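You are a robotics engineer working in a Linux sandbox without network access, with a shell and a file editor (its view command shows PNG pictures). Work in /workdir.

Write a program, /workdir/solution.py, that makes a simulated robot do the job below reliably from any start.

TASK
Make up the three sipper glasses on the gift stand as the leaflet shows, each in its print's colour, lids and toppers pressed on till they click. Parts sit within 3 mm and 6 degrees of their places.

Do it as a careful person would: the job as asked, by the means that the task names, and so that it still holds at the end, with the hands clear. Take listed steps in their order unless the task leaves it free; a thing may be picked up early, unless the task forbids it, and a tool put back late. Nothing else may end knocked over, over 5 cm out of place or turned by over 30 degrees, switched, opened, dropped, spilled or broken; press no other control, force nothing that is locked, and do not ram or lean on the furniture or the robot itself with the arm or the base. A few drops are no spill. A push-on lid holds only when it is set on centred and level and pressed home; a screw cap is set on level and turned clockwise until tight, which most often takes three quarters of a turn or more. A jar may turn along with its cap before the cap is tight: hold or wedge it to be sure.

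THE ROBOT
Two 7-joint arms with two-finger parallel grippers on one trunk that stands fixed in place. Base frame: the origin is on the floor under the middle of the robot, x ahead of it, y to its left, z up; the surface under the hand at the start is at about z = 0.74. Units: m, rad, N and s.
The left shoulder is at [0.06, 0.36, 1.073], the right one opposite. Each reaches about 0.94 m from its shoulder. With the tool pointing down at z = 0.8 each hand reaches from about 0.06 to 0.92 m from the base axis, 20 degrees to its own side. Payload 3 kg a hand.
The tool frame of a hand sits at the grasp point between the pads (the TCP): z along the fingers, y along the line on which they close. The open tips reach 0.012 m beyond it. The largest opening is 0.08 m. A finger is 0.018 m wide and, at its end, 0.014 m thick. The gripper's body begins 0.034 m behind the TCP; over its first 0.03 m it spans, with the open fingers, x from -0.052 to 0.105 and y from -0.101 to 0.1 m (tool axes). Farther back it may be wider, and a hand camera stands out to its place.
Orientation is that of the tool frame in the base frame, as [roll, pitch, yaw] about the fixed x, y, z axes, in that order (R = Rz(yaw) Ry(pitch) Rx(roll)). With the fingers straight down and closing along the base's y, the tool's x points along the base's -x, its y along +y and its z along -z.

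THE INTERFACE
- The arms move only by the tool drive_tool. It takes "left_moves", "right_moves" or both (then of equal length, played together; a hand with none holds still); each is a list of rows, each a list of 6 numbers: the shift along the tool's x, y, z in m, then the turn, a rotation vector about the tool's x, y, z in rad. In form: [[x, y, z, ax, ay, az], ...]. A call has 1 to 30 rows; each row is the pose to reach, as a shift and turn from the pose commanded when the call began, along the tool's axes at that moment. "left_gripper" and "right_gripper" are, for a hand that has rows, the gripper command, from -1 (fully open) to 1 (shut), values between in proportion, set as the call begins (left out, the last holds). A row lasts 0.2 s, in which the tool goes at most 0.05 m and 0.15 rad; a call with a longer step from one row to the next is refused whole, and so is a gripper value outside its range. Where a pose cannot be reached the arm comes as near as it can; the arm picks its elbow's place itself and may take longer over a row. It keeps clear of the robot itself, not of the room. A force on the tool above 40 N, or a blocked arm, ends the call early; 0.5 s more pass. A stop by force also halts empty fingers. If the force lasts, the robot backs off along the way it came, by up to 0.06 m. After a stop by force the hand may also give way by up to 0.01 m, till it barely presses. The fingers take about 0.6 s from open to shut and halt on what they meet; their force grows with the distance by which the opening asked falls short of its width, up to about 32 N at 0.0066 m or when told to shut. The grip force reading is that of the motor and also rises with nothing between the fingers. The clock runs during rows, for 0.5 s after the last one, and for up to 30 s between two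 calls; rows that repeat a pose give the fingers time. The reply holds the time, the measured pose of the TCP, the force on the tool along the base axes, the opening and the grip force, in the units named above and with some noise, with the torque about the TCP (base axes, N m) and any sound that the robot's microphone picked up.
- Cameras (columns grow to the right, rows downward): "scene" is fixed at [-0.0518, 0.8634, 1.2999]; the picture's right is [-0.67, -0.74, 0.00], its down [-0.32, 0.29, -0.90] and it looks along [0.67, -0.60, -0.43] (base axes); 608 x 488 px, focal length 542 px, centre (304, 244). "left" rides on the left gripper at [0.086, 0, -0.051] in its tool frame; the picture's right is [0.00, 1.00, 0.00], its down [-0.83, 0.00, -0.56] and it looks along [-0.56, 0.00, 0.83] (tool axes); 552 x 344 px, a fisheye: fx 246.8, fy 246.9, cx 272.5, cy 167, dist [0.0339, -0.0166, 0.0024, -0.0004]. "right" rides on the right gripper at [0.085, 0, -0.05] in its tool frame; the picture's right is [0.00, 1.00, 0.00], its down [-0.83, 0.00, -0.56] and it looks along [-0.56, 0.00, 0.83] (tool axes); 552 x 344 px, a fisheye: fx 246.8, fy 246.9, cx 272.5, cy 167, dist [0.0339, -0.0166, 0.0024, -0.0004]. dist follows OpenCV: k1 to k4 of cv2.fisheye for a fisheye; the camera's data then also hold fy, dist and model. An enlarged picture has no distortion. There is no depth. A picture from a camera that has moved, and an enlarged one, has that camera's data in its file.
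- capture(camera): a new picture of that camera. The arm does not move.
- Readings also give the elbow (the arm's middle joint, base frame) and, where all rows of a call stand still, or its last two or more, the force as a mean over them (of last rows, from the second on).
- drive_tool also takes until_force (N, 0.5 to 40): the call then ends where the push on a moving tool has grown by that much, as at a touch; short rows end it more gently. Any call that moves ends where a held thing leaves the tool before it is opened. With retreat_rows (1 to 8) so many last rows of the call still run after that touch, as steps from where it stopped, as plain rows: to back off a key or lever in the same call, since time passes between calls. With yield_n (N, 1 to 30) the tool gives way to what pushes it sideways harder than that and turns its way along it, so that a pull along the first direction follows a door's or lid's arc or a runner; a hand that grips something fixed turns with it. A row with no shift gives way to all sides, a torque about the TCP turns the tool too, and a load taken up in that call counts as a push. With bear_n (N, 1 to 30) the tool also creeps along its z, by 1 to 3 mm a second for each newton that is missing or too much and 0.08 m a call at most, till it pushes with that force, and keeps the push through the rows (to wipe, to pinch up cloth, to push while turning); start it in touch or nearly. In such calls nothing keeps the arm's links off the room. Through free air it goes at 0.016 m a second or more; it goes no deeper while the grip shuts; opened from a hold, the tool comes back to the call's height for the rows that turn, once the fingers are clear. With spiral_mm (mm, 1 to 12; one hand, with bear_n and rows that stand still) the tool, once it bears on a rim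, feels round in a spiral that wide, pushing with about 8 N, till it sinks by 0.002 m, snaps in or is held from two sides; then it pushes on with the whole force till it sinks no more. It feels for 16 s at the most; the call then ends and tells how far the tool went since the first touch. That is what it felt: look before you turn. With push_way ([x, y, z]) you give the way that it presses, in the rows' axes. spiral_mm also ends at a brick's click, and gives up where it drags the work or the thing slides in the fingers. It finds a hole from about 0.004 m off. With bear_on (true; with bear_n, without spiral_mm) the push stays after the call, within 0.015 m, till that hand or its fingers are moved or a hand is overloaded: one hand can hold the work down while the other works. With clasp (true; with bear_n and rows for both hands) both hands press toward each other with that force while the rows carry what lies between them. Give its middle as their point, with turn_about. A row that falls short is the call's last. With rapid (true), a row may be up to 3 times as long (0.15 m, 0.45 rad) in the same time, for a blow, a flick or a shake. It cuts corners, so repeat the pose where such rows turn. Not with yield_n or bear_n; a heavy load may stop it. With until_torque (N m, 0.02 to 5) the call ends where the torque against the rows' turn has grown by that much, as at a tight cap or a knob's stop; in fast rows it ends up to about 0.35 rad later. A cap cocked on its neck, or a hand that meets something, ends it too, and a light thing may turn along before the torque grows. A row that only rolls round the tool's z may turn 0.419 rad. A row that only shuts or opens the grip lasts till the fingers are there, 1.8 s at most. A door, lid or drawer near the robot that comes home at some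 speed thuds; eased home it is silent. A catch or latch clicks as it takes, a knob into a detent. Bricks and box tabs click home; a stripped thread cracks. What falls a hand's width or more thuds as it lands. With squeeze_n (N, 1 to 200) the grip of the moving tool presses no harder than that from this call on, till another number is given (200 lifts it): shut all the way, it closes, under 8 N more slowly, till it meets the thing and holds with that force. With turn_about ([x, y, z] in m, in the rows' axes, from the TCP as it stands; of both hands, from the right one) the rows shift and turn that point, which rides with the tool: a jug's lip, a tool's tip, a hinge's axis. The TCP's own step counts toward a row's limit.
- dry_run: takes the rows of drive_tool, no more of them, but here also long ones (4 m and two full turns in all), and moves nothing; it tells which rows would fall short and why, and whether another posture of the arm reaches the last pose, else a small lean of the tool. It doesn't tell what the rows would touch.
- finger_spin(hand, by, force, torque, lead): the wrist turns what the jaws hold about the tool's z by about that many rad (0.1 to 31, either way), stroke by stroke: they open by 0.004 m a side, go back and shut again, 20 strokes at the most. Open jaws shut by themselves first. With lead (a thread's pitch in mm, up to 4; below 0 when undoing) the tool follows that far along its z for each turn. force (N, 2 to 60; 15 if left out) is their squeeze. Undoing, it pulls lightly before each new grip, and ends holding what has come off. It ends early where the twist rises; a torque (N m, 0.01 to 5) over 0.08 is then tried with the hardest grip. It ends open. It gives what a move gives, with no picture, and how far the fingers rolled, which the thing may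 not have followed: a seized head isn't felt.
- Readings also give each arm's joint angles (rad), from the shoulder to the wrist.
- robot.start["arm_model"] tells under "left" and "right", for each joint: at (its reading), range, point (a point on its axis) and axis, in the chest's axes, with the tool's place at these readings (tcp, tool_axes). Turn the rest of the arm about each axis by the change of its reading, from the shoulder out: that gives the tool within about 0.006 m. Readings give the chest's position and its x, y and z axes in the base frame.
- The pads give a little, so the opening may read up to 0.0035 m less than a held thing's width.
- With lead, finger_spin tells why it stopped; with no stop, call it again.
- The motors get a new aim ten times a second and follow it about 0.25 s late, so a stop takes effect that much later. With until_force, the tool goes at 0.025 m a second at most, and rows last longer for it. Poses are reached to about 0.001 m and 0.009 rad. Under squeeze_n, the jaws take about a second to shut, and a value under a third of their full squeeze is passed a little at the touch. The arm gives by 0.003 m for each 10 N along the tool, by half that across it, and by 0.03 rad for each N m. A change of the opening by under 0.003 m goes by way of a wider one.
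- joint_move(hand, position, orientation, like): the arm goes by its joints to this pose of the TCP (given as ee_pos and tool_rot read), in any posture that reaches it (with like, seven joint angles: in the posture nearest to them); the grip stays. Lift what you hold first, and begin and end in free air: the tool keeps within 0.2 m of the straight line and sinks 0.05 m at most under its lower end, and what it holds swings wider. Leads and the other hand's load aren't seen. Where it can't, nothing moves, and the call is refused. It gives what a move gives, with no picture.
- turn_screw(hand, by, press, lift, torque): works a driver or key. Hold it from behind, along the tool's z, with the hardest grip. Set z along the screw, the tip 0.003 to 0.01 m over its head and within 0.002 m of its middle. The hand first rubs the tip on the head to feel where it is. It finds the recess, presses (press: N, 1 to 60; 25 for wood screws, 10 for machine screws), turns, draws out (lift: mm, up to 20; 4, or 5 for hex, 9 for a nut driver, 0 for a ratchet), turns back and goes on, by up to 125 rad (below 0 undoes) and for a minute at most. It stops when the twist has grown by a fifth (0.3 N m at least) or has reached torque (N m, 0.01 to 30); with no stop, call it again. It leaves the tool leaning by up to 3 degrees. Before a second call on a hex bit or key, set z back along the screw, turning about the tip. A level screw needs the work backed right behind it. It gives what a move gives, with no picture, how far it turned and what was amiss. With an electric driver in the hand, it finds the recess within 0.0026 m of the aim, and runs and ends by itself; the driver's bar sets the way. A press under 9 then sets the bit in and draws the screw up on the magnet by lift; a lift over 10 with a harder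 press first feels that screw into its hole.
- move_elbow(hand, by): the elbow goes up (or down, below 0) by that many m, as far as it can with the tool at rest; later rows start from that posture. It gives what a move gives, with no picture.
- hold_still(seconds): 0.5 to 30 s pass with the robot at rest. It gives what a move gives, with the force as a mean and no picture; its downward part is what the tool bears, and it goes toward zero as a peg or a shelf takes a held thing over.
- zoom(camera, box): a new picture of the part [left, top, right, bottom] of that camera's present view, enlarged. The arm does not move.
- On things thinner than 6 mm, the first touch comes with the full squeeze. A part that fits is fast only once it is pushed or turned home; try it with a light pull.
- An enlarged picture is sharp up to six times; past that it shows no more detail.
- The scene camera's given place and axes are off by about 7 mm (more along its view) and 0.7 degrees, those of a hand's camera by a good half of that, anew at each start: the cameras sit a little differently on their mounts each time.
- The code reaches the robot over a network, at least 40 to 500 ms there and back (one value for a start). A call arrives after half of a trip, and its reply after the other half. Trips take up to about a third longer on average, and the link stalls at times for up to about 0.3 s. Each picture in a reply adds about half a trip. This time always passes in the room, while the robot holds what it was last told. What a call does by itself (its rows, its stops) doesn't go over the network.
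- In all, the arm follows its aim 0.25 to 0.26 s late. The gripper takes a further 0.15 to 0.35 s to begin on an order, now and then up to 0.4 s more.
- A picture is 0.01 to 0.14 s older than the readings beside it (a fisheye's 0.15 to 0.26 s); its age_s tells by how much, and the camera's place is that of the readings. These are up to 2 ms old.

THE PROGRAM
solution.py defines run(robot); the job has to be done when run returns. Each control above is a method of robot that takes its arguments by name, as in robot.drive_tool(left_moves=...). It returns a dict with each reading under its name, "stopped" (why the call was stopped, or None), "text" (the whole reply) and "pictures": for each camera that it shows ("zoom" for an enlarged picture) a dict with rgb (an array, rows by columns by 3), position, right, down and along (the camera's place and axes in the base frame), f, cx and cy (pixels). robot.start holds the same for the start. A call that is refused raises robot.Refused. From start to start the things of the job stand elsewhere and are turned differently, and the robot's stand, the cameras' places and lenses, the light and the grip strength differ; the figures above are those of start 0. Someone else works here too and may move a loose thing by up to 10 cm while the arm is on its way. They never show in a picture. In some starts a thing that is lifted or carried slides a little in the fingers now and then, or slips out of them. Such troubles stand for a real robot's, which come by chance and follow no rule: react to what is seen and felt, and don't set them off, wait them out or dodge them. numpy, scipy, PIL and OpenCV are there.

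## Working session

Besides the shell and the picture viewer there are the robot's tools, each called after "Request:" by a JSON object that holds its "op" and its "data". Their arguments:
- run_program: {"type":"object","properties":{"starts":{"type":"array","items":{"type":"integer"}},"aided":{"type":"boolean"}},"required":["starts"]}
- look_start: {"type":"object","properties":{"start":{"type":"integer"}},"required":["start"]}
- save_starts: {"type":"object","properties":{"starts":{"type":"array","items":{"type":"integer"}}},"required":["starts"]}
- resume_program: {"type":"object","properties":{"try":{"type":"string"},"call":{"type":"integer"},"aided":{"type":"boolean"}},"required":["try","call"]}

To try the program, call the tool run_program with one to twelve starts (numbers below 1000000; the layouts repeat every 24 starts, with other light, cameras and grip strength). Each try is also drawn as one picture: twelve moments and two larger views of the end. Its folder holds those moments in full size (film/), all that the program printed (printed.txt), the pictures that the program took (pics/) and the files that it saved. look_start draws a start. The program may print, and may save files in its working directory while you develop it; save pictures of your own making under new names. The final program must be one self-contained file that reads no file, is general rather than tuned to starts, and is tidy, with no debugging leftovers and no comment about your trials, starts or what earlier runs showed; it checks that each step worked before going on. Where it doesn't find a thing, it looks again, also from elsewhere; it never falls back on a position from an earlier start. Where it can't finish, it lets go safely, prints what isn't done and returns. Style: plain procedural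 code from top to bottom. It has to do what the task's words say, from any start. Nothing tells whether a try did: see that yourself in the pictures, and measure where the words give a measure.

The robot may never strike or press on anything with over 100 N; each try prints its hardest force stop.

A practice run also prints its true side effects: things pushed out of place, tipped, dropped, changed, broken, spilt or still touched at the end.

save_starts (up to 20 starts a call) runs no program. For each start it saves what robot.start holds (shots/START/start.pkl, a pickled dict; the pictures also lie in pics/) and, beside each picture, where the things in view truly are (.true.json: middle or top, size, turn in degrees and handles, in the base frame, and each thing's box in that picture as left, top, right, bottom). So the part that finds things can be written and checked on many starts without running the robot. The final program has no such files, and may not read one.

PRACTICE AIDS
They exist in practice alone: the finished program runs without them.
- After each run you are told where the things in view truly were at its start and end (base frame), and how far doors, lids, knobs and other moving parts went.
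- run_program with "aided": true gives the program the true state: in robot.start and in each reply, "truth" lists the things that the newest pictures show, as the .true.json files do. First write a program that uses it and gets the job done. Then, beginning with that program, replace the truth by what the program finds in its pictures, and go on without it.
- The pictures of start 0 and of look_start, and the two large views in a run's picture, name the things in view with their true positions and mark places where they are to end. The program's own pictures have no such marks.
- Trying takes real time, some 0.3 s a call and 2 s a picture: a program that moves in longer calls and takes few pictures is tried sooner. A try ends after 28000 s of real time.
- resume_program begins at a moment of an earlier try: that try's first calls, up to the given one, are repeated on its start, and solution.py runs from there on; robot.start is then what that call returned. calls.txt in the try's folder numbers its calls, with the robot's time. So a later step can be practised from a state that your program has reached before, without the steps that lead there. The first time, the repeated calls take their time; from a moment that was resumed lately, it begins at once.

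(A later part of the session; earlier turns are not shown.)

```bash
cd /workdir && sed -n 1,620p solution.py
```

```text
"""Make up three sipper glasses on the gift stand, step by step as the leaflet shows."""
import functools
import itertools

import cv2
import numpy as np
from scipy import ndimage
from scipy.optimize import least_squares
from scipy.spatial import KDTree
from scipy.spatial.transform import Rotation

# ------------------------------------------------------------------ the robot

HANDS = ("left", "right")
SIDE = {"left": 1, "right": -1}
UP = np.array([0.0, 0.0, 1.0])
FINGERS_DOWN = np.diag([-1.0, 1.0, -1.0])
OPEN = 0.08
ARM_FOLDED, ARM_REACH = 0.225, 0.714   # the least and the most from shoulder to wrist
WRIST_RANGE = np.radians([-205, 110])  # of the left hand; the right one is its mirror image
MOST_OUTWARD = {"left": 0.45, "right": 0.15}  # how far the tool may lean out past the line of the forearm
ELBOW_LIMIT = -0.45                    # a rack stands farther to the right
HIGH = 1.08                            # at this height the hand clears all that is on the table
PARKED_JOINTS = [0, -0.6, 0, 1.7, 0, 2.0, 0]

robot = None
state = {}


def unit(v):
    return v / np.maximum(np.linalg.norm(v, axis=-1, keepdims=True), 1e-12)


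def turn(vector):
    return cv2.Rodrigues(np.asarray(vector, float))[0]


def turn_vector(R):
    return Rotation.from_matrix(R).as_rotvec()


def angle(a, b):
    return np.degrees(np.arccos(np.clip(unit(a) @ unit(b), -1, 1)))


def shortest_turn(a, b):
    """The rotation vector that takes direction a to direction b."""
    normal = np.cross(a, b)
    if np.linalg.norm(normal) < 1e-9:
        normal = np.cross(a, [0.6, 0.8, 0.01])
    return unit(normal) * np.radians(angle(a, b))


def heading(v):
    return np.arctan2(v[1], v[0])


def tool(yaw, pitch=0.0):
    """Fingers down and camera toward the robot at (0, 0); a pitch above 0 raises the camera."""
    return turn(UP * yaw) @ FINGERS_DOWN @ turn([0, np.radians(pitch), 0])


def shoulder(hand):
    return np.array([0.06, 0.36 * SIDE[hand], 1.073])


def other_hand(hand):
    return HANDS[hand == HANDS[0]]


def lean_and_yaw(hand, p, R):
    """Split a tool orientation into a lean and a yaw, the yaw on the wrist's own branch."""
    lean = shortest_turn(-UP, R[:, 2])
    yaw = heading(-(turn(lean).T @ R)[:, 0])
    middle = heading(p - shoulder(hand)) + SIDE[hand] * WRIST_RANGE.mean()
    return lean, middle + (yaw - middle + np.pi) % (2 * np.pi) - np.pi


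def wrist(hand, p, R):
    """The middle of the wrist with the tool at this pose."""
    flange = p - 0.207 * R[:, 2]
    toward = shoulder(hand) - flange
    return flange + 0.088 * unit(toward - (toward @ R[:, 2]) * R[:, 2])


def stretch(hand, p, R):
    return np.linalg.norm(wrist(hand, p, R) - shoulder(hand))


def forearm_axes(hand, p, R):
    """Along the forearm toward the raised elbow, across it and up from it, as columns."""
    toward = shoulder(hand) - wrist(hand, p, R)
    length = np.linalg.norm(toward)
    bend = 0.21 + np.arccos(min((length ** 2 + 0.393 ** 2 - 0.327 ** 2) / (2 * length * 0.393), 1))
    return turn(UP * heading(toward)) @ turn([0, -np.arcsin(toward[2] / length) - bend, 0])


def wrist_turn(hand, p, R):
    return SIDE[hand] * (lean_and_yaw(hand, p, R)[1] - heading(p - shoulder(hand)))


def wrist_twist(hand, p, R):
    """How far (rad) the forearm has to roll, or the wrist to bend backward; the elbow then tends to swing out."""
    _, sideways, outward = R[:, 2] @ forearm_axes(hand, p, R)
    return np.arctan2(abs(sideways), max(-outward, 0) + 0.15) + 2 * max(outward + 0.1, 0)


def reaches(hand, p, R):
    """Whether the arm gets to the pose without swinging its elbow out into the furniture."""
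    if not (ARM_FOLDED < stretch(hand, p, R) < ARM_REACH and WRIST_RANGE[0] < wrist_turn(hand, p, R) < WRIST_RANGE[1]):
        return False
    forearm = forearm_axes(hand, p, R)
    _, rightward, outward = R[:, 2] @ forearm
    elbow = wrist(hand, p, R)[1] + 0.393 * (forearm[1, 0] + min(rightward, 0) * (1 + outward))
    return outward < MOST_OUTWARD[hand] and elbow > ELBOW_LIMIT


def within_reach(hand, p, R):
    """The pose, drawn in toward the shoulder or pushed out from it as far as the arm needs."""
    outward = unit((p - shoulder(hand)) * [1, 1, 0])
    while stretch(hand, p, R) > ARM_REACH and (p - shoulder(hand)) @ outward > 0:
        p = p - 0.002 * outward
    while stretch(hand, p, R) < ARM_FOLDED:
        p = p + 0.002 * outward
    return p, R


def measured(hand):
    reply = state["reply"]
    return (np.array(reply[hand + "_ee_pos"]),
            Rotation.from_euler("xyz", reply[hand + "_tool_rot"]).as_matrix())


def finger_gap(hand):
    return state["reply"][hand + "_finger_gap"]


def raised(pose, by):
    return pose[0] + by * UP, pose[1]


def backed(pose, by):
    """The pose, raised along the steepest line that runs between the fingers."""
    closing = pose[1][:, 1]
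    return pose[0] + by * (UP - closing[2] * closing) / (1 - closing[2] ** 2), pose[1]


def is_near(pose, other, distance, degrees):
    return (np.linalg.norm(pose[0] - other[0]) < distance
            and np.trace(pose[1].T @ other[1]) > 1 + 2 * np.cos(np.radians(degrees)))


def poses_through(hand, waypoints, step=0.04, swing=0.14):
    """Poses along straight lines from the first waypoint on, at most a step (m) and a swing (rad) apart."""
    poses = []
    for start, end in zip(waypoints, waypoints[1:]):
        (lean0, yaw0), (lean1, yaw1) = lean_and_yaw(hand, *start), lean_and_yaw(hand, *end)
        n = np.ceil(max(np.linalg.norm(end[0] - start[0]) / step,
                        (np.linalg.norm(lean1 - lean0) + abs(yaw1 - yaw0)) / swing) - 1e-3)
        poses += [(start[0] + s / n * (end[0] - start[0]),
                   turn(lean0 + s / n * (lean1 - lean0)) @ tool(yaw0 + s / n * (yaw1 - yaw0)))
                  for s in np.arange(1, n + 1)]
    return poses or waypoints[-1:]


def rows_for(hand, poses):
    """The poses as rows from the tool's present pose; their rotation vectors run on past a half turn."""
    p0, R0 = measured(hand)
    rows, last = [], np.zeros(3)
    for p, R in poses:
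        short = turn_vector(R0.T @ R)
        last = min(short, short - 2 * np.pi * unit(short), key=lambda vector: np.linalg.norm(vector - last))
        rows.append(np.r_[R0.T @ (p - p0), last].tolist())
    return {hand + "_moves": rows}


def drive(hand, poses, gap=None, **options):
    """Play the poses as rows. True if they ran to their end."""
    if gap is not None:
        options[hand + "_gripper"] = float(np.clip(1 - 2 * gap / OPEN, -1, 1))
    while poses:
        R0 = measured(hand)[1]
        count = next((i for i, (_, R) in enumerate(poses[:30]) if np.trace(R0.T @ R) < -0.8), 30)
        batch, poses = poses[:count], poses[count:]
        reply = state["reply"] = robot.drive_tool(**rows_for(hand, batch), **options)
        state["heard"] += str(reply.get("heard", ""))
        if reply["stopped"] or not is_near(measured(hand), batch[-1], 0.06 if poses else 0.015, 6):
            return False
        if poses:
            poses[:1] = poses_through(hand, [measured(hand), poses[0]])
    return True


def move(hand, waypoints, gap=None):
    """Go through the waypoints in free air and ease into the last one."""
    poses = [measured(hand)] + poses_through(hand, [measured(hand)] + waypoints)
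    (before, _), (p, R) = poses[-2:]
    return drive(hand, poses[1:-1] + [(p + s * (before - p), R) for s in (0.25, 0.06, 0)], gap)


def line_up(hand, point, target):
    """Bring a point of the tool frame over the target while sinking by 3 mm; the joints' steps average out."""
    for share in (1, 1 / 2, 1 / 3):
        p, R = measured(hand)
        drive(hand, [(p + (target - p - R @ point) * [share, share, 0] - 0.001 * UP, R)] * 2)


def lower(hand, depth, force, way=raised):
    """Go down in a straight line, gently. True if the tool touched something on the way."""
    start = measured(hand)
    return not drive(hand, poses_through(hand, [start, way(start, -depth)], max(0.0015, depth / 27)), until_force=force)


def set_fingers(hand, gap):
    """Open or shut the fingers. A stop by force halts them, so they are then told again."""
    for _ in range(3):
        if drive(hand, [measured(hand)] * 3, gap):
            return


def raise_elbow(hand):
    """Bring the elbow back up if it has drifted sideways. True if it is then clear of the furniture."""
    sideways = unit(np.cross(UP, wrist(hand, *measured(hand)) - shoulder(hand)))
    if abs((state["reply"][hand + "_elbow"] - shoulder(hand)) @ sideways) > 0.06:
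        state["reply"] = robot.move_elbow(hand=hand, by=0.3)
    return state["reply"][hand + "_elbow"][1] > ELBOW_LIMIT


def rise(hand, gap=None):
    p, R = measured(hand)
    move(hand, [within_reach(hand, np.r_[p[:2], z], R) for z in (min(p[2] + 0.1, HIGH), HIGH)], gap)


def park(*hands):
    """Draw the hands back and high up, out of each other's way, with the arms in a plain posture."""
    for hand in hands:
        p, R = np.array([0.33, 0.36 * SIDE[hand], 1.42]), tool(0)
        if not is_near(measured(hand), (p, R), 0.02, 10):
            rise(hand)
            try:
                state["reply"] = robot.joint_move(hand=hand, position=p.tolist(), like=PARKED_JOINTS,
                                                  orientation=Rotation.from_matrix(R).as_euler("xyz").tolist())
            except robot.Refused:
                move(hand, [(p, R)])


def can_take(hand, pose):
    """Whether the arm can come down to the pose; unless that is plain, the robot is asked."""
    if (angle(pose[1][:, 2], -UP) < 21 and 0.4 < stretch(hand, *pose) < 0.7 and -2.3 < wrist_turn(hand, *pose) < 1.3
            and SIDE[hand] * pose[0][1] > -0.1):
        return True
    poses = poses_through(hand, [measured(hand), within_reach(hand, *raised(pose, 0.1)), pose], 0.2, 0.6)
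    return f"{hand} hand would fall short" not in robot.dry_run(**rows_for(hand, poses[:30]))


# ------------------------------------------------------------------ the hand cameras

def begin(machine):
    global robot
    robot = machine
    state.clear()
    state.update(reply=robot.start, heard="", mount={}, lens={}, mount_error={}, white={})
    for hand in HANDS:
        p, R = measured(hand)
        lens = state["lens"][hand] = robot.start["pictures"][hand]
        state["mount"][hand] = (R.T @ (lens["position"] - p), R.T @ camera_axes(lens))
        state["mount_error"][hand] = np.zeros(6)
        state["white"][hand] = table_white(lens["rgb"])


def table_white(rgb):
    """The camera's colour cast, from the bright and nearly grey pixels of the table."""
    pixels = rgb.reshape(-1, 3).astype(np.float32) + 1
    grey = pixels[pixels.min(1) > 0.72 * pixels.max(1)]
    white = np.median(grey[grey.sum(1) > np.percentile(grey.sum(1), 60)], axis=0)
    return (white / white.max()).astype(np.float32)


def camera_axes(picture):
    u, _, vt = np.linalg.svd(np.array([picture["right"], picture["down"], picture["along"]]).T)
    return u @ vt


def fisheye_pixels(hand, pose, points):
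    """Where the points would show in the hand's fisheye with the tool at this pose."""
    lens, (offset, axes) = state["lens"][hand], state["mount"][hand]
    q = ((np.atleast_2d(points) - pose[0]) @ pose[1] - offset) @ axes
    off_axis = np.arctan2(np.hypot(q[:, 0], q[:, 1]), q[:, 2])
    bent = off_axis * np.polyval(np.r_[lens["dist"][::-1], 1], off_axis ** 2)
    return [lens["cx"], lens["cy"]] + lens["f"] * bent[:, None] * unit(q[:, :2])


def zoom(hand, box):
    """An enlarged picture, with the tool's pose and opening at the time."""
    picture = robot.zoom(camera=hand, box=[int(round(x)) for x in box])["pictures"]["zoom"]
    return dict(picture, hand=hand, pose=measured(hand), gap=finger_gap(hand),
                axes=camera_axes(picture))


def zoom_on(hand, points, margin):
    """An enlarged picture of the points and the margin (m) around them."""
    grown = np.atleast_2d(points)[:, None] + margin * np.vstack([np.eye(3), -np.eye(3)])
    pixels = fisheye_pixels(hand, measured(hand), grown.reshape(-1, 3))
    low, high = pixels.min(0), pixels.max(0)
    size = np.array(state["lens"][hand]["rgb"].shape[1::-1])
    half = np.clip((high - low).max() / 2, 46, 150)
    middle = np.clip((low + high) / 2, half, size - half)
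    return zoom(hand, np.r_[middle - half, middle + half])


def camera(picture):
    """The true place and axes of the camera, as far as its mount has been measured."""
    error = state["mount_error"][picture["hand"]]
    return picture["position"] + picture["axes"] @ error[:3], picture["axes"] @ turn(error[3:])


def project(picture, points):
    place, axes = camera(picture)
    q = (points - place) @ axes
    return picture["f"] * q[..., :2] / np.maximum(q[..., 2:], 1e-3) + [picture["cx"], picture["cy"]]


def rays(picture, pixels):
    flat = (np.asarray(pixels, float) - [picture["cx"], picture["cy"]]) / picture["f"]
    return unit(np.concatenate([flat, np.ones_like(flat[..., :1])], -1)) @ camera(picture)[1].T


def at_height(picture, pixels, z):
    place, way = camera(picture)[0], rays(picture, pixels)
    return place + way * (z - place[2]) / np.minimum(way[..., 2:], -1e-3)


# ------------------------------------------------------------------ the parts

TABLE = 0.74
MAT = 0.749
COLOURS = ("purple", "pink", "yellow")
HUES = {"purple": (240, 300), "pink": (305, 355), "yellow": (28, 65), "wood": (15, 55), "teal": (150, 215)}


def tubes(*rows):
    """A shape made of upright tubes (x, y, inner radius, outer radius, bottom, top), given in mm."""
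    return np.array(rows, float) / 1000


BAND = 0.048  # the height of a straw's white band over its middle
POCKETS = {"purple": -0.082, "pink": 0.0, "yellow": 0.082}
PETALS = [(9.2 * np.cos(a), 9.2 * np.sin(a), 0, 4.4, 1.7, 8.4) for a in np.arange(6) * np.pi / 3]
SHAPES = {
    "stand": tubes(*[(1000 * x, 0, *size) for x in POCKETS.values()
                     for size in ((29.6, 34, -1.3, 6.6), (0, 29.6, -2, 0))]),
    "boot": tubes((0, 0, 25.6, 28.7, -10.8, 10.5), (0, 0, 0, 25.6, -10.8, -8.5)),
    "glass": tubes((0, 0, 23.2, 24.9, -40.4, 43), (0, 0, 0, 23.2, -40.4, -36.5), (0, 0, 0, 22.6, -43, -40.4)),
    "lid": tubes((0, 0, 4.6, 26.5, -2, 8.9), (0, 0, 4.6, 20.7, -6.9, -2), (0, 0, 4.6, 19.4, -9, -6.9)),
    "straw": tubes((0, 0, 2.9, 4.05, -66, 45.4), (0, 0, 2.9, 4.25, 45.4, 50.5), (0, 0, 2.9, 4.05, 50.5, 65.4)),
    "topper": tubes((0, 0, 4.3, 8, -9, 1.7), (0, 0, 0, 9.2, 1.7, 8.4), (0, 0, 0, 4.3, 8.4, 9), *PETALS),
    "holder": tubes((0, 0, 4.6, 12, -15, 15)),
}


def thing(kind, colour, p, R=np.eye(3)):
    return dict(kind=kind, colour=colour, p=np.array(p, float), R=R, score=0.0)


def flipped(part):
    return dict(part, R=part["R"] @ turn([np.pi, 0, 0]))


def half_height(kind):
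    return SHAPES[kind][:, 5].max() / 2 - SHAPES[kind][:, 4].min() / 2


def radius(kind):
    shape = SHAPES[kind]
    return (np.hypot(shape[:, 0], shape[:, 1]) + shape[:, 3]).max()


def tilt(part):
    return angle(part["R"][:, 2], UP)


def circle(n):
    a = np.arange(n) * 2 * np.pi / n
    return np.c_[np.cos(a), np.sin(a), np.zeros(n)]


def inside(kind, points):
    shape = SHAPES[kind]
    r, z = np.linalg.norm(points[:, None, :2] - shape[:, :2], axis=-1), points[:, 2:]
    return ((r >= shape[:, 2]) & (r <= shape[:, 3]) & (z >= shape[:, 4]) & (z <= shape[:, 5])).any(-1)


@functools.lru_cache(None)
def rims(kind):
    """Points on the round edges of a shape, and the edges' directions there."""
    points, outward = [], []
    for x, y, inner, outer, bottom, top in SHAPES[kind]:
        for r in (inner, outer)[int(inner == 0):]:
            ring = circle(int(4000 * r) + 24)
            points += [[x, y, z] + r * ring for z in (bottom, top)]
            outward += [ring, ring]
    points, outward = np.vstack(points), np.vstack(outward)
    solid = sum(inside(kind, points + a * outward + b * UP) for a in (-5e-5, 5e-5) for b in (-5e-5, 5e-5))
    return points[solid % 2 == 1], np.cross(UP, outward[solid % 2 == 1])


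def hand_boxes(gap):
    """The hand as boxes in the tool frame, each with its range in x, y and z."""
    g = gap * 500
    finger = [(-9, 9, g, g + 14.5, -6, 12), (-10, 10, g + 8, g + 22, -16, -6), (-11, 11, g + 12, g + 27, -34, -16)]
    other = [(a, b, -d, -c, e, f) for a, b, c, d, e, f in finger]
    body = [(-21, 21, -102, 102, -60, -34), (-29, 29, -102, 102, -150, -60), (-53, -29, -30, 30, -84, -46),
            (72, 106, -14, 14, -88, -53), (29, 80, -8, 8, -100, -70), (-45, 45, -45, 45, -260, -100)]
    return np.reshape(finger + other + body, (-1, 3, 2)) / 1000


# ------------------------------------------------------------------ fitting a shape to pictures

def develop(picture):
    """Add to a picture its colour masks and the strength of its sharp edges by direction."""
    soft = cv2.GaussianBlur(picture["rgb"].astype(np.float32) / 255, (0, 0), 0.9)
    balanced = soft / state["white"][picture["hand"]]
    hue, saturation, value = cv2.split(cv2.cvtColor(balanced, cv2.COLOR_RGB2HSV))
    masks = {name: (hue > low) & (hue < high) & (saturation > 0.3) & (value > 0.04)
             for name, (low, high) in HUES.items()}
    masks["yellow"] &= balanced[..., 1] - balanced[..., 2] > 0.34 * balanced[..., 0]
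    masks["wood"] &= ~masks["yellow"]
    light = cv2.GaussianBlur(soft.max(2), (0, 0), 6) + 0.06
    dx, dy = (cv2.Sobel(soft, cv2.CV_32F, i, 1 - i) / (8 * light[..., None]) for i in (1, 0))
    tensor = np.dstack([(dx * dx).sum(2), (dx * dy).sum(2), (dy * dy).sum(2)])
    steep = np.sqrt(tensor[..., 0] + tensor[..., 2]) + 1e-6
    sharp = np.maximum(steep - 0.8 * cv2.morphologyEx(steep, cv2.MORPH_OPEN, np.ones((7, 7))), 0)
    sharp /= 0.006 + 1.5 * np.median(steep) + 3.0 / picture["f"]
    picture.update(masks=masks, hsv=np.float16([hue, saturation, value]), sharp=sharp, maps={},
                   clear=np.pad(np.ones(np.subtract(value.shape, 6), bool), 3),
                   edges=np.float32(tensor * ((sharp / steep) ** 2)[..., None]))
    return picture


def sample(image, pixels):
    flat = pixels.reshape(-1, 2).astype(np.float32)
    padded = np.zeros((len(flat) // 512 * 512 + 512, 2), np.float32)
    padded[:len(flat)] = flat
    values = cv2.remap(np.asarray(image, np.float32), padded.reshape(-1, 512, 2), None, cv2.INTER_LINEAR)
    return values.reshape(len(padded), -1)[:len(flat)].reshape(pixels.shape[:-1] + image.shape[2:])


def edge_strength(edges, nx, ny):
    """How strong the edges are that run across this normal."""
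    across = edges[..., 0] * nx * nx + 2 * edges[..., 1] * nx * ny + edges[..., 2] * ny * ny
    along = edges[..., 0] + edges[..., 2] - across
    return np.sqrt(np.maximum(across - 2 * along, 0))


def trust(strength):
    return 1 - 1.5 / (strength * np.sqrt(strength) + 1.5)


def pixel_size(picture, p):
    place, axes = camera(picture)
    return max((p - place) @ axes[:, 2], 0.02) / picture["f"]


def behind_hand(picture, points):
    """Which points the hand's own fingers and body hide from its camera."""
    p, R = picture["pose"]
    eye = (camera(picture)[0] - p) @ R
    way = ((points - p) @ R - eye)[:, None, :] + 1e-9
    boxes = hand_boxes(picture["gap"] + 0.0005)[:7]
    near, far = (boxes[..., 0] - 0.0007 - eye) / way, (boxes[..., 1] + 0.0007 - eye) / way
    enter, leave = np.minimum(near, far).max(-1), np.maximum(near, far).min(-1)
    return ((enter < leave) & (enter < 1) & (leave > 0)).any(-1)


def behind(picture, part, points, skin=0.00012):
    """Which points the part, less a skin, hides from the camera."""
    shape = SHAPES[part["kind"]]
    way = ((camera(picture)[0] - points) @ part["R"])[:, None, :] + 1e-9
    points = (points - part["p"]) @ part["R"]
    start, flat = points[:, None, :2] - shape[:, :2], way[..., :2]
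    t0, t1 = ((z - points[:, 2:]) / way[..., 2] for z in (shape[:, 4] + skin, shape[:, 5] - skin))
    first, last = np.maximum(np.minimum(t0, t1), 0), np.minimum(np.maximum(t0, t1), 1)
    nearest = np.clip(-(start * flat).sum(-1) / (flat * flat).sum(-1), first, np.maximum(first, last))
    a, b, c = (np.linalg.norm(start + t[..., None] * flat, axis=-1) for t in (first, nearest, last))
    return ((first < last) & (b < shape[:, 3] - skin) & (np.maximum(a, c) > shape[:, 2] + skin)).any(-1)


def outline(picture, part, known=()):
    """The part's edges that the picture can show: points, pixels and normals in the picture."""
    p, R = part["p"], part["R"]
    eye = (camera(picture)[0] - p) @ R
    points, tangents = ([column] for column in rims(part["kind"]))
    for x, y, _, r, bottom, top in SHAPES[part["kind"]]:
        toward = eye[:2] - [x, y]
        heights = np.linspace(bottom, top, int(60 * np.sqrt(top - bottom) + 100 * (top - bottom)) + 2)[1:-1]
        for sign in (1, -1) if np.hypot(*toward) > r else ():
            a = heading(toward) + sign * np.arccos(r / np.hypot(*toward))
            points.append([x + r * np.cos(a), y + r * np.sin(a), 0] + heights[:, None] * UP)
            tangents.append(np.tile(UP, (len(heights), 1)))
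    points, tangents = p + np.vstack(points) @ R.T, np.vstack(tangents) @ R.T
    shown = sample(picture["clear"], project(picture, points)) > 0.99
    shown[shown] = ~behind(picture, part, points[shown])
    shown[shown] = ~behind_hand(picture, points[shown])
    for other in known:
        shown[shown] = ~behind(picture, other, points[shown], -0.0005)
    pixels = project(picture, points[shown])
    along = unit(project(picture, points[shown] + 1e-4 * tangents[shown]) - pixels)
    return points[shown], pixels, along @ [[0, 1], [-1, 0]]


def edge_maps(picture, cell):
    """The picture's edges in eight directions, blurred, in cells of so many pixels."""
    if cell not in picture["maps"]:
        edges = cv2.blur(picture["edges"], (cell, cell))[::cell, ::cell] * np.float32(cell)
        picture["maps"][cell] = np.array([
            np.uint8(255 * cv2.GaussianBlur(trust(edge_strength(edges, float(np.cos(a)), float(np.sin(a)))), (0, 0), 1))
            for a in np.arange(8) * np.pi / 8])
    return picture["maps"][cell]


def slide(pictures, part, shifts, known=()):
    """The part, moved by that one of the shifts which lays most of its outline on edges."""
    total, count = np.zeros(len(shifts)), 10
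    for picture in pictures:
        points, _, normals = (column[::2] for column in outline(picture, part, known))
        cell = int(np.clip(0.0009 / pixel_size(picture, part["p"]), 1, 8))
        maps = edge_maps(picture, cell)
        place, axes = camera(picture)
        q = np.float32((points - place) @ axes).T[:, None] + np.float32(shifts @ axes).T[..., None]
        u, v = (np.clip(q[i] / q[2] * (picture["f"] / cell) + picture[middle] / cell + 0.5, 0, maps.shape[2 - i] - 1)
                .astype(np.int32) for i, middle in enumerate(("cx", "cy")))
        direction = np.round(heading(normals.T) * 8 / np.pi).astype(np.int32) % 8
        total += maps.take((direction * maps.shape[1] + v) * maps.shape[2] + u).sum(1) / 255
        count += len(points)
    return dict(part, p=part["p"] + shifts[total.argmax()], score=total.max() / count)


def grid(reach, step=0.002):
    steps = step * np.arange(-round(reach / step), round(reach / step) + 1)
    return np.array([(x, y, 0) for x in steps for y in steps if np.hypot(x, y) <= reach + step / 2])


def cube(reach, step):
    return np.vstack([grid(reach, step) + UP * z for z in step * np.arange(-2, 3)])


def edge_offsets(picture, part, known, window):
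    """For each outline point the distance (m) to the edge nearby, its weight and its change with the pose."""
    points, pixels, normals = outline(picture, part, known)
    size = pixel_size(picture, part["p"])
    width = max(window / size, 1.2)
    steps = np.linspace(-2 * width, 2 * width, 2 * int(np.clip(3 * width, 5, 30)) + 1)
    edges = sample(picture["edges"], pixels[:, None] + steps[:, None] * normals[:, None])
    strength = edge_strength(edges, normals[:, :1], normals[:, 1:])
    peak = (strength[:, 1:-1] >= strength[:, :-2]) & (strength[:, 1:-1] > strength[:, 2:])
    merit = peak * trust(strength[:, 1:-1]) * np.exp(-0.5 * (steps[1:-1] / width) ** 2)
    rows, best = np.arange(len(points)), merit.argmax(1)
    a, b, c = (strength[rows, best + i] for i in range(3))
    offset = steps[best + 1] + (steps[1] - steps[0]) * np.clip((a - c) / (2 * (a - 2 * b + c) - 1e-9), -0.5, 0.5)
    slope = np.stack([((project(picture, points + 1e-4 * e) - pixels) * normals).sum(1) for e in np.eye(3)], 1)
    slope *= size / 1e-4
    return offset * size, merit[rows, best], np.c_[slope, np.cross(points - part["p"], slope)]


def fit(pictures, part, doubt, known=(), frame=np.eye(3), windows=(1.5, 1.2, 1, 0.7, 0.5, 0.35, 0.3, 0.3)):
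    """Pull a part onto the pictures' edges; its score is the share of its outline that lies on them.

    doubt: how far the given pose may be off along (mm) and about (degrees) the frame's axes.
    """
    both = np.kron(np.eye(2), frame)
    prior = both @ np.diag(np.r_[np.divide(doubt[:3], 1000), np.radians(doubt[3:])] ** -2.0) @ both.T
    start = part
    for window in np.divide(windows, 1000):
        found = [edge_offsets(picture, part, known, window) for picture in pictures]
        offset, weight, slope = (np.concatenate(column) for column in zip(*found))
        if len(offset) < 20:
            return dict(start, score=0.0)
        score = weight.mean()
        weight = weight / (0.0003 + window / 2) ** 2
        away = np.r_[part["p"] - start["p"], turn_vector(part["R"] @ start["R"].T)]
        step = np.linalg.solve(slope.T @ (slope * weight[:, None]) + prior,
                               slope.T @ (weight * offset) - prior @ away)
        part = dict(part, p=part["p"] + step[:3], R=turn(step[3:]) @ part["R"], score=score)
    return part


def colour_agreement(pictures, part, known):
    """How well the part's colour fills its outline and ends there."""
    agreed = [[False]]
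    for picture in pictures:
        _, pixels, normals = outline(picture, part, known)
        step = normals * max(0.0012 / pixel_size(picture, part["p"]), 2)
        beside = np.vstack([pixels + step, pixels - step])
        place = camera(picture)[0]
        far = place + rays(picture, beside) * (np.linalg.norm(part["p"] - place) + 0.08)
        covered = behind(picture, part, far)
        judged = ~behind_hand(picture, far)
        for other in known:
            judged &= covered | ~behind(picture, other, far, -0.001)
        agreed.append(((sample(picture["masks"][part["colour"]], beside) > 0.5) == covered)[judged])
    return np.concatenate(agreed).mean()


def straw_paint(pictures, straw, height, known):
    """How much of a straw's colour shows at this height on its axis; a half where that can't be seen."""
    axis, painted = straw["R"][:, 2], [[0.5]]
    for picture in pictures:
        place = camera(picture)[0]
        facing = unit(np.cross(axis, np.cross(place - straw["p"], axis)))
        points = straw["p"] + radius("straw") * facing + (height + np.linspace(-0.0015, 0.0015, 9))[:, None] * axis
        shown = (sample(picture["clear"], project(picture, points)) > 0.99) & ~behind_hand(picture, points)
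        for other in known:
            beyond = 0.15 * (other["colour"] == straw["colour"] and other["kind"] not in ("glass", "holder"))
            shown &= ~behind(picture, other, points + beyond * unit(points - place), -0.001)
        painted.append(sample(picture["masks"][straw["colour"]], project(picture, points))[shown])
    return np.concatenate(painted).mean()


def edges_explained(pictures, part, known):
    """The share of the edges on the part's surface that its outline accounts for."""
```

```bash
cd /workdir && cat dev/off.py; tail -20 dev/off_more.py
```

```text
import numpy as np,sys
# per start: stand x y yaw | per colour: boot, glass, straw, lid, topper (mm), topper yaw
D={
84:(780,156,178,[862,154,862,153,862,153,862,153,862,153,-3],[780,156,780,157,780,156,780,157,780,156,178],[699,159,699,159,699,158,699,159,699,158,-123]),
85:(627,74,-94,[633,154,633,154,633,155,633,154,633,154,-35],[627,73,627,72,627,72,627,72,627,72,25],[621,-7,620,-7,621,-7,620,-7,621,-7,145]),
86:(541,93,103,[560,13,560,13,560,13,560,13,560,13,163],[541,94,541,94,541,94,541,93,541,94,43],[524,173,523,173,523,173,523,173,523,173,-77]),
87:(661,69,-88,[659,152,660,152,660,153,660,152,660,153,-29],[660,69,659,69,659,70,659,69,659,69,92],[663,-14,663,-14,662,-14,663,-14,664,-13,-148]),
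88:(580,212,-180,[662,213,661,213,660,213,661,213,662,213,120],[579,211,579,211,579,212,579,211,579,212,121],[498,210,498,209,497,209,498,209,497,209,-179]),
89:(734,115,-120,[775,186,774,187,774,186,774,187,774,186,-121],[733,115,733,115,733,115,733,115,733,115,-60],[692,43,692,43,692,42,692,43,693,44,-120]),
90:(616,185,-90,[617,268,616,267,616,266,616,267,616,267,-150],[617,184,617,184,617,183,617,184,617,183,-151],[616,103,616,103,617,103,616,103,617,103,-30]),
91:(732,117,-88,[730,199,730,198,730,199,730,198,730,199,151],[732,117,731,118,730,118,731,118,730,118,152],[735,36,735,36,735,36,735,36,735,36,-148]),
92:(665,215,4,[583,209,583,208,582,208,583,208,582,208,64],[666,215,666,215,665,215,666,215,666,215,-177],[747,221,748,221,748,222,748,221,748,222,-56]),
93:(606,203,-104,[625,282,624,282,624,282,624,282,624,282,-43],[607,204,608,204,608,204,608,204,609,206,-163],[588,123,588,124,588,125,588,124,588,125,77]),
94:(643,244,11,[561,229,561,230,560,230,561,230,560,230,-109],[643,243,643,242,643,242,643,242,644,244,-47],[724,258,724,258,724,257,724,258,724,257,-109]),
95:(573,116,-93,[578,197,578,197,577,198,578,197,577,198,26],[573,116,573,116,572,116,573,116,572,116,-153],[568,33,567,33,567,34,567,33,567,33,-93]),
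}
exec(open('dev/off_more.py').read()) if __import__('os').path.exists('dev/off_more.py') else None
keys=[int(a) for a in sys.argv[1:]] or D
A=[]
for s in keys:
    x,y,a,*c=D[s]; u=np.array([np.cos(np.radians(a)),np.sin(np.radians(a))])
    out=[]
    for k,r in zip((-82,0,82),c):
        P=np.reshape(r[:10],(5,2)); e=np.linalg.norm(P-([x,y]+k*u),axis=1); A.append(np.r_[e,np.linalg.norm(P[4]-P[3])])
        out.append(' '.join(f'{v:.1f}' for v in e)+f' yaw {(r[10]-a+30)%60-30:+d}')
    print(s,' | '.join(out))
A=np.array(A); print('rms boot glass straw lid topper, topper-lid',np.sqrt((A**2).mean(0)).round(2),'max',A.max(0).round(1))
if not sys.argv[1:]:
  V=[]
  for s in keys:
    x,y,a,*c=D[s]; u=np.array([np.cos(np.radians(a)),np.sin(np.radians(a))])
    v=np.array([np.reshape(r[:10],(5,2))-([x,y]+k*u) for k,r in zip((-82,0,82),c)]); V.append(v)
    print(s,'mean boot',v[:,0].mean(0).round(1),'glass',v[:,1].mean(0).round(1),'straw-lid',(v[:,2]-v[:,3]).mean(0).round(1),'top-lid',(v[:,4]-v[:,3]).mean(0).round(1))
  V=np.array(V); print('mean',V.mean((0,1)).round(2).tolist()); print('sd',V.std((0,1)).round(2).tolist())
  print('glass-boot sd',(V[:,:,1]-V[:,:,0]).std((0,1)).round(2))
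D.update({
96:(609,185,-92,[613,267,613,268,613,268,613,268,613,268,-33],[609,184,609,184,609,185,609,184,609,185,29],[607,102,607,102,607,101,607,102,607,101,89]),
97:(705,212,-94,[710,294,709,293,709,294,709,293,709,293,145],[706,212,705,212,705,211,705,212,705,211,27],[700,131,700,131,699,131,700,131,699,131,-34]),
98:(716,192,-5,[634,200,634,201,635,201,634,201,635,201,112],[716,192,717,193,716,193,717,193,716,193,55],[797,184,797,184,797,185,797,184,797,185,-5]),
99:(785,153,104,[806,73,806,73,806,73,806,73,806,73,-75],[784,153,785,152,785,152,785,152,785,152,45],[764,232,764,232,763,232,764,232,763,232,164]),
100:(613,170,104,[633,91,633,91,632,91,633,91,632,91,164],[613,170,613,169,612,170,613,169,613,170,-16],[592,250,592,249,592,249,592,249,594,250,104]),
101:(400,213,83,[391,131,391,132,391,132,391,132,391,132,-37],[400,213,400,213,400,214,400,213,400,213,143],[410,294,411,293,410,293,411,293,410,293,82]),
102:(622,183,93,[626,102,626,103,625,102,626,103,625,103,-88],[623,183,623,184,623,184,623,184,623,184,-88],[618,265,618,265,617,265,618,265,617,265,92]),
103:(817,185,-98,[829,267,828,267,828,268,828,267,828,268,-39],[816,186,815,186,815,185,815,186,815,185,-158],[804,105,805,105,805,105,805,105,805,105,-158]),
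104:(723,165,-63,[686,238,687,238,686,237,687,238,686,237,-123],[723,164,722,164,722,164,722,164,724,166,-3],[761,92,761,92,761,91,761,92,761,92,-123]),
105:(616,85,-90,[616,167,616,167,616,166,616,167,616,166,-30],[616,84,616,84,616,84,616,84,616,84,90],[616,2,616,2,615,2,616,2,615,3,31]),
106:(599,180,117,[637,108,637,108,637,108,637,108,637,108,-123],[599,180,599,181,599,180,599,181,599,180,-3],[561,253,561,253,560,253,561,253,560,253,57]),
107:(512,202,104,[531,121,530,120,530,121,530,120,530,120,104],[511,202,511,202,511,202,511,202,512,202,163],[493,282,494,281,494,281,494,281,494,281,103]),
})
```

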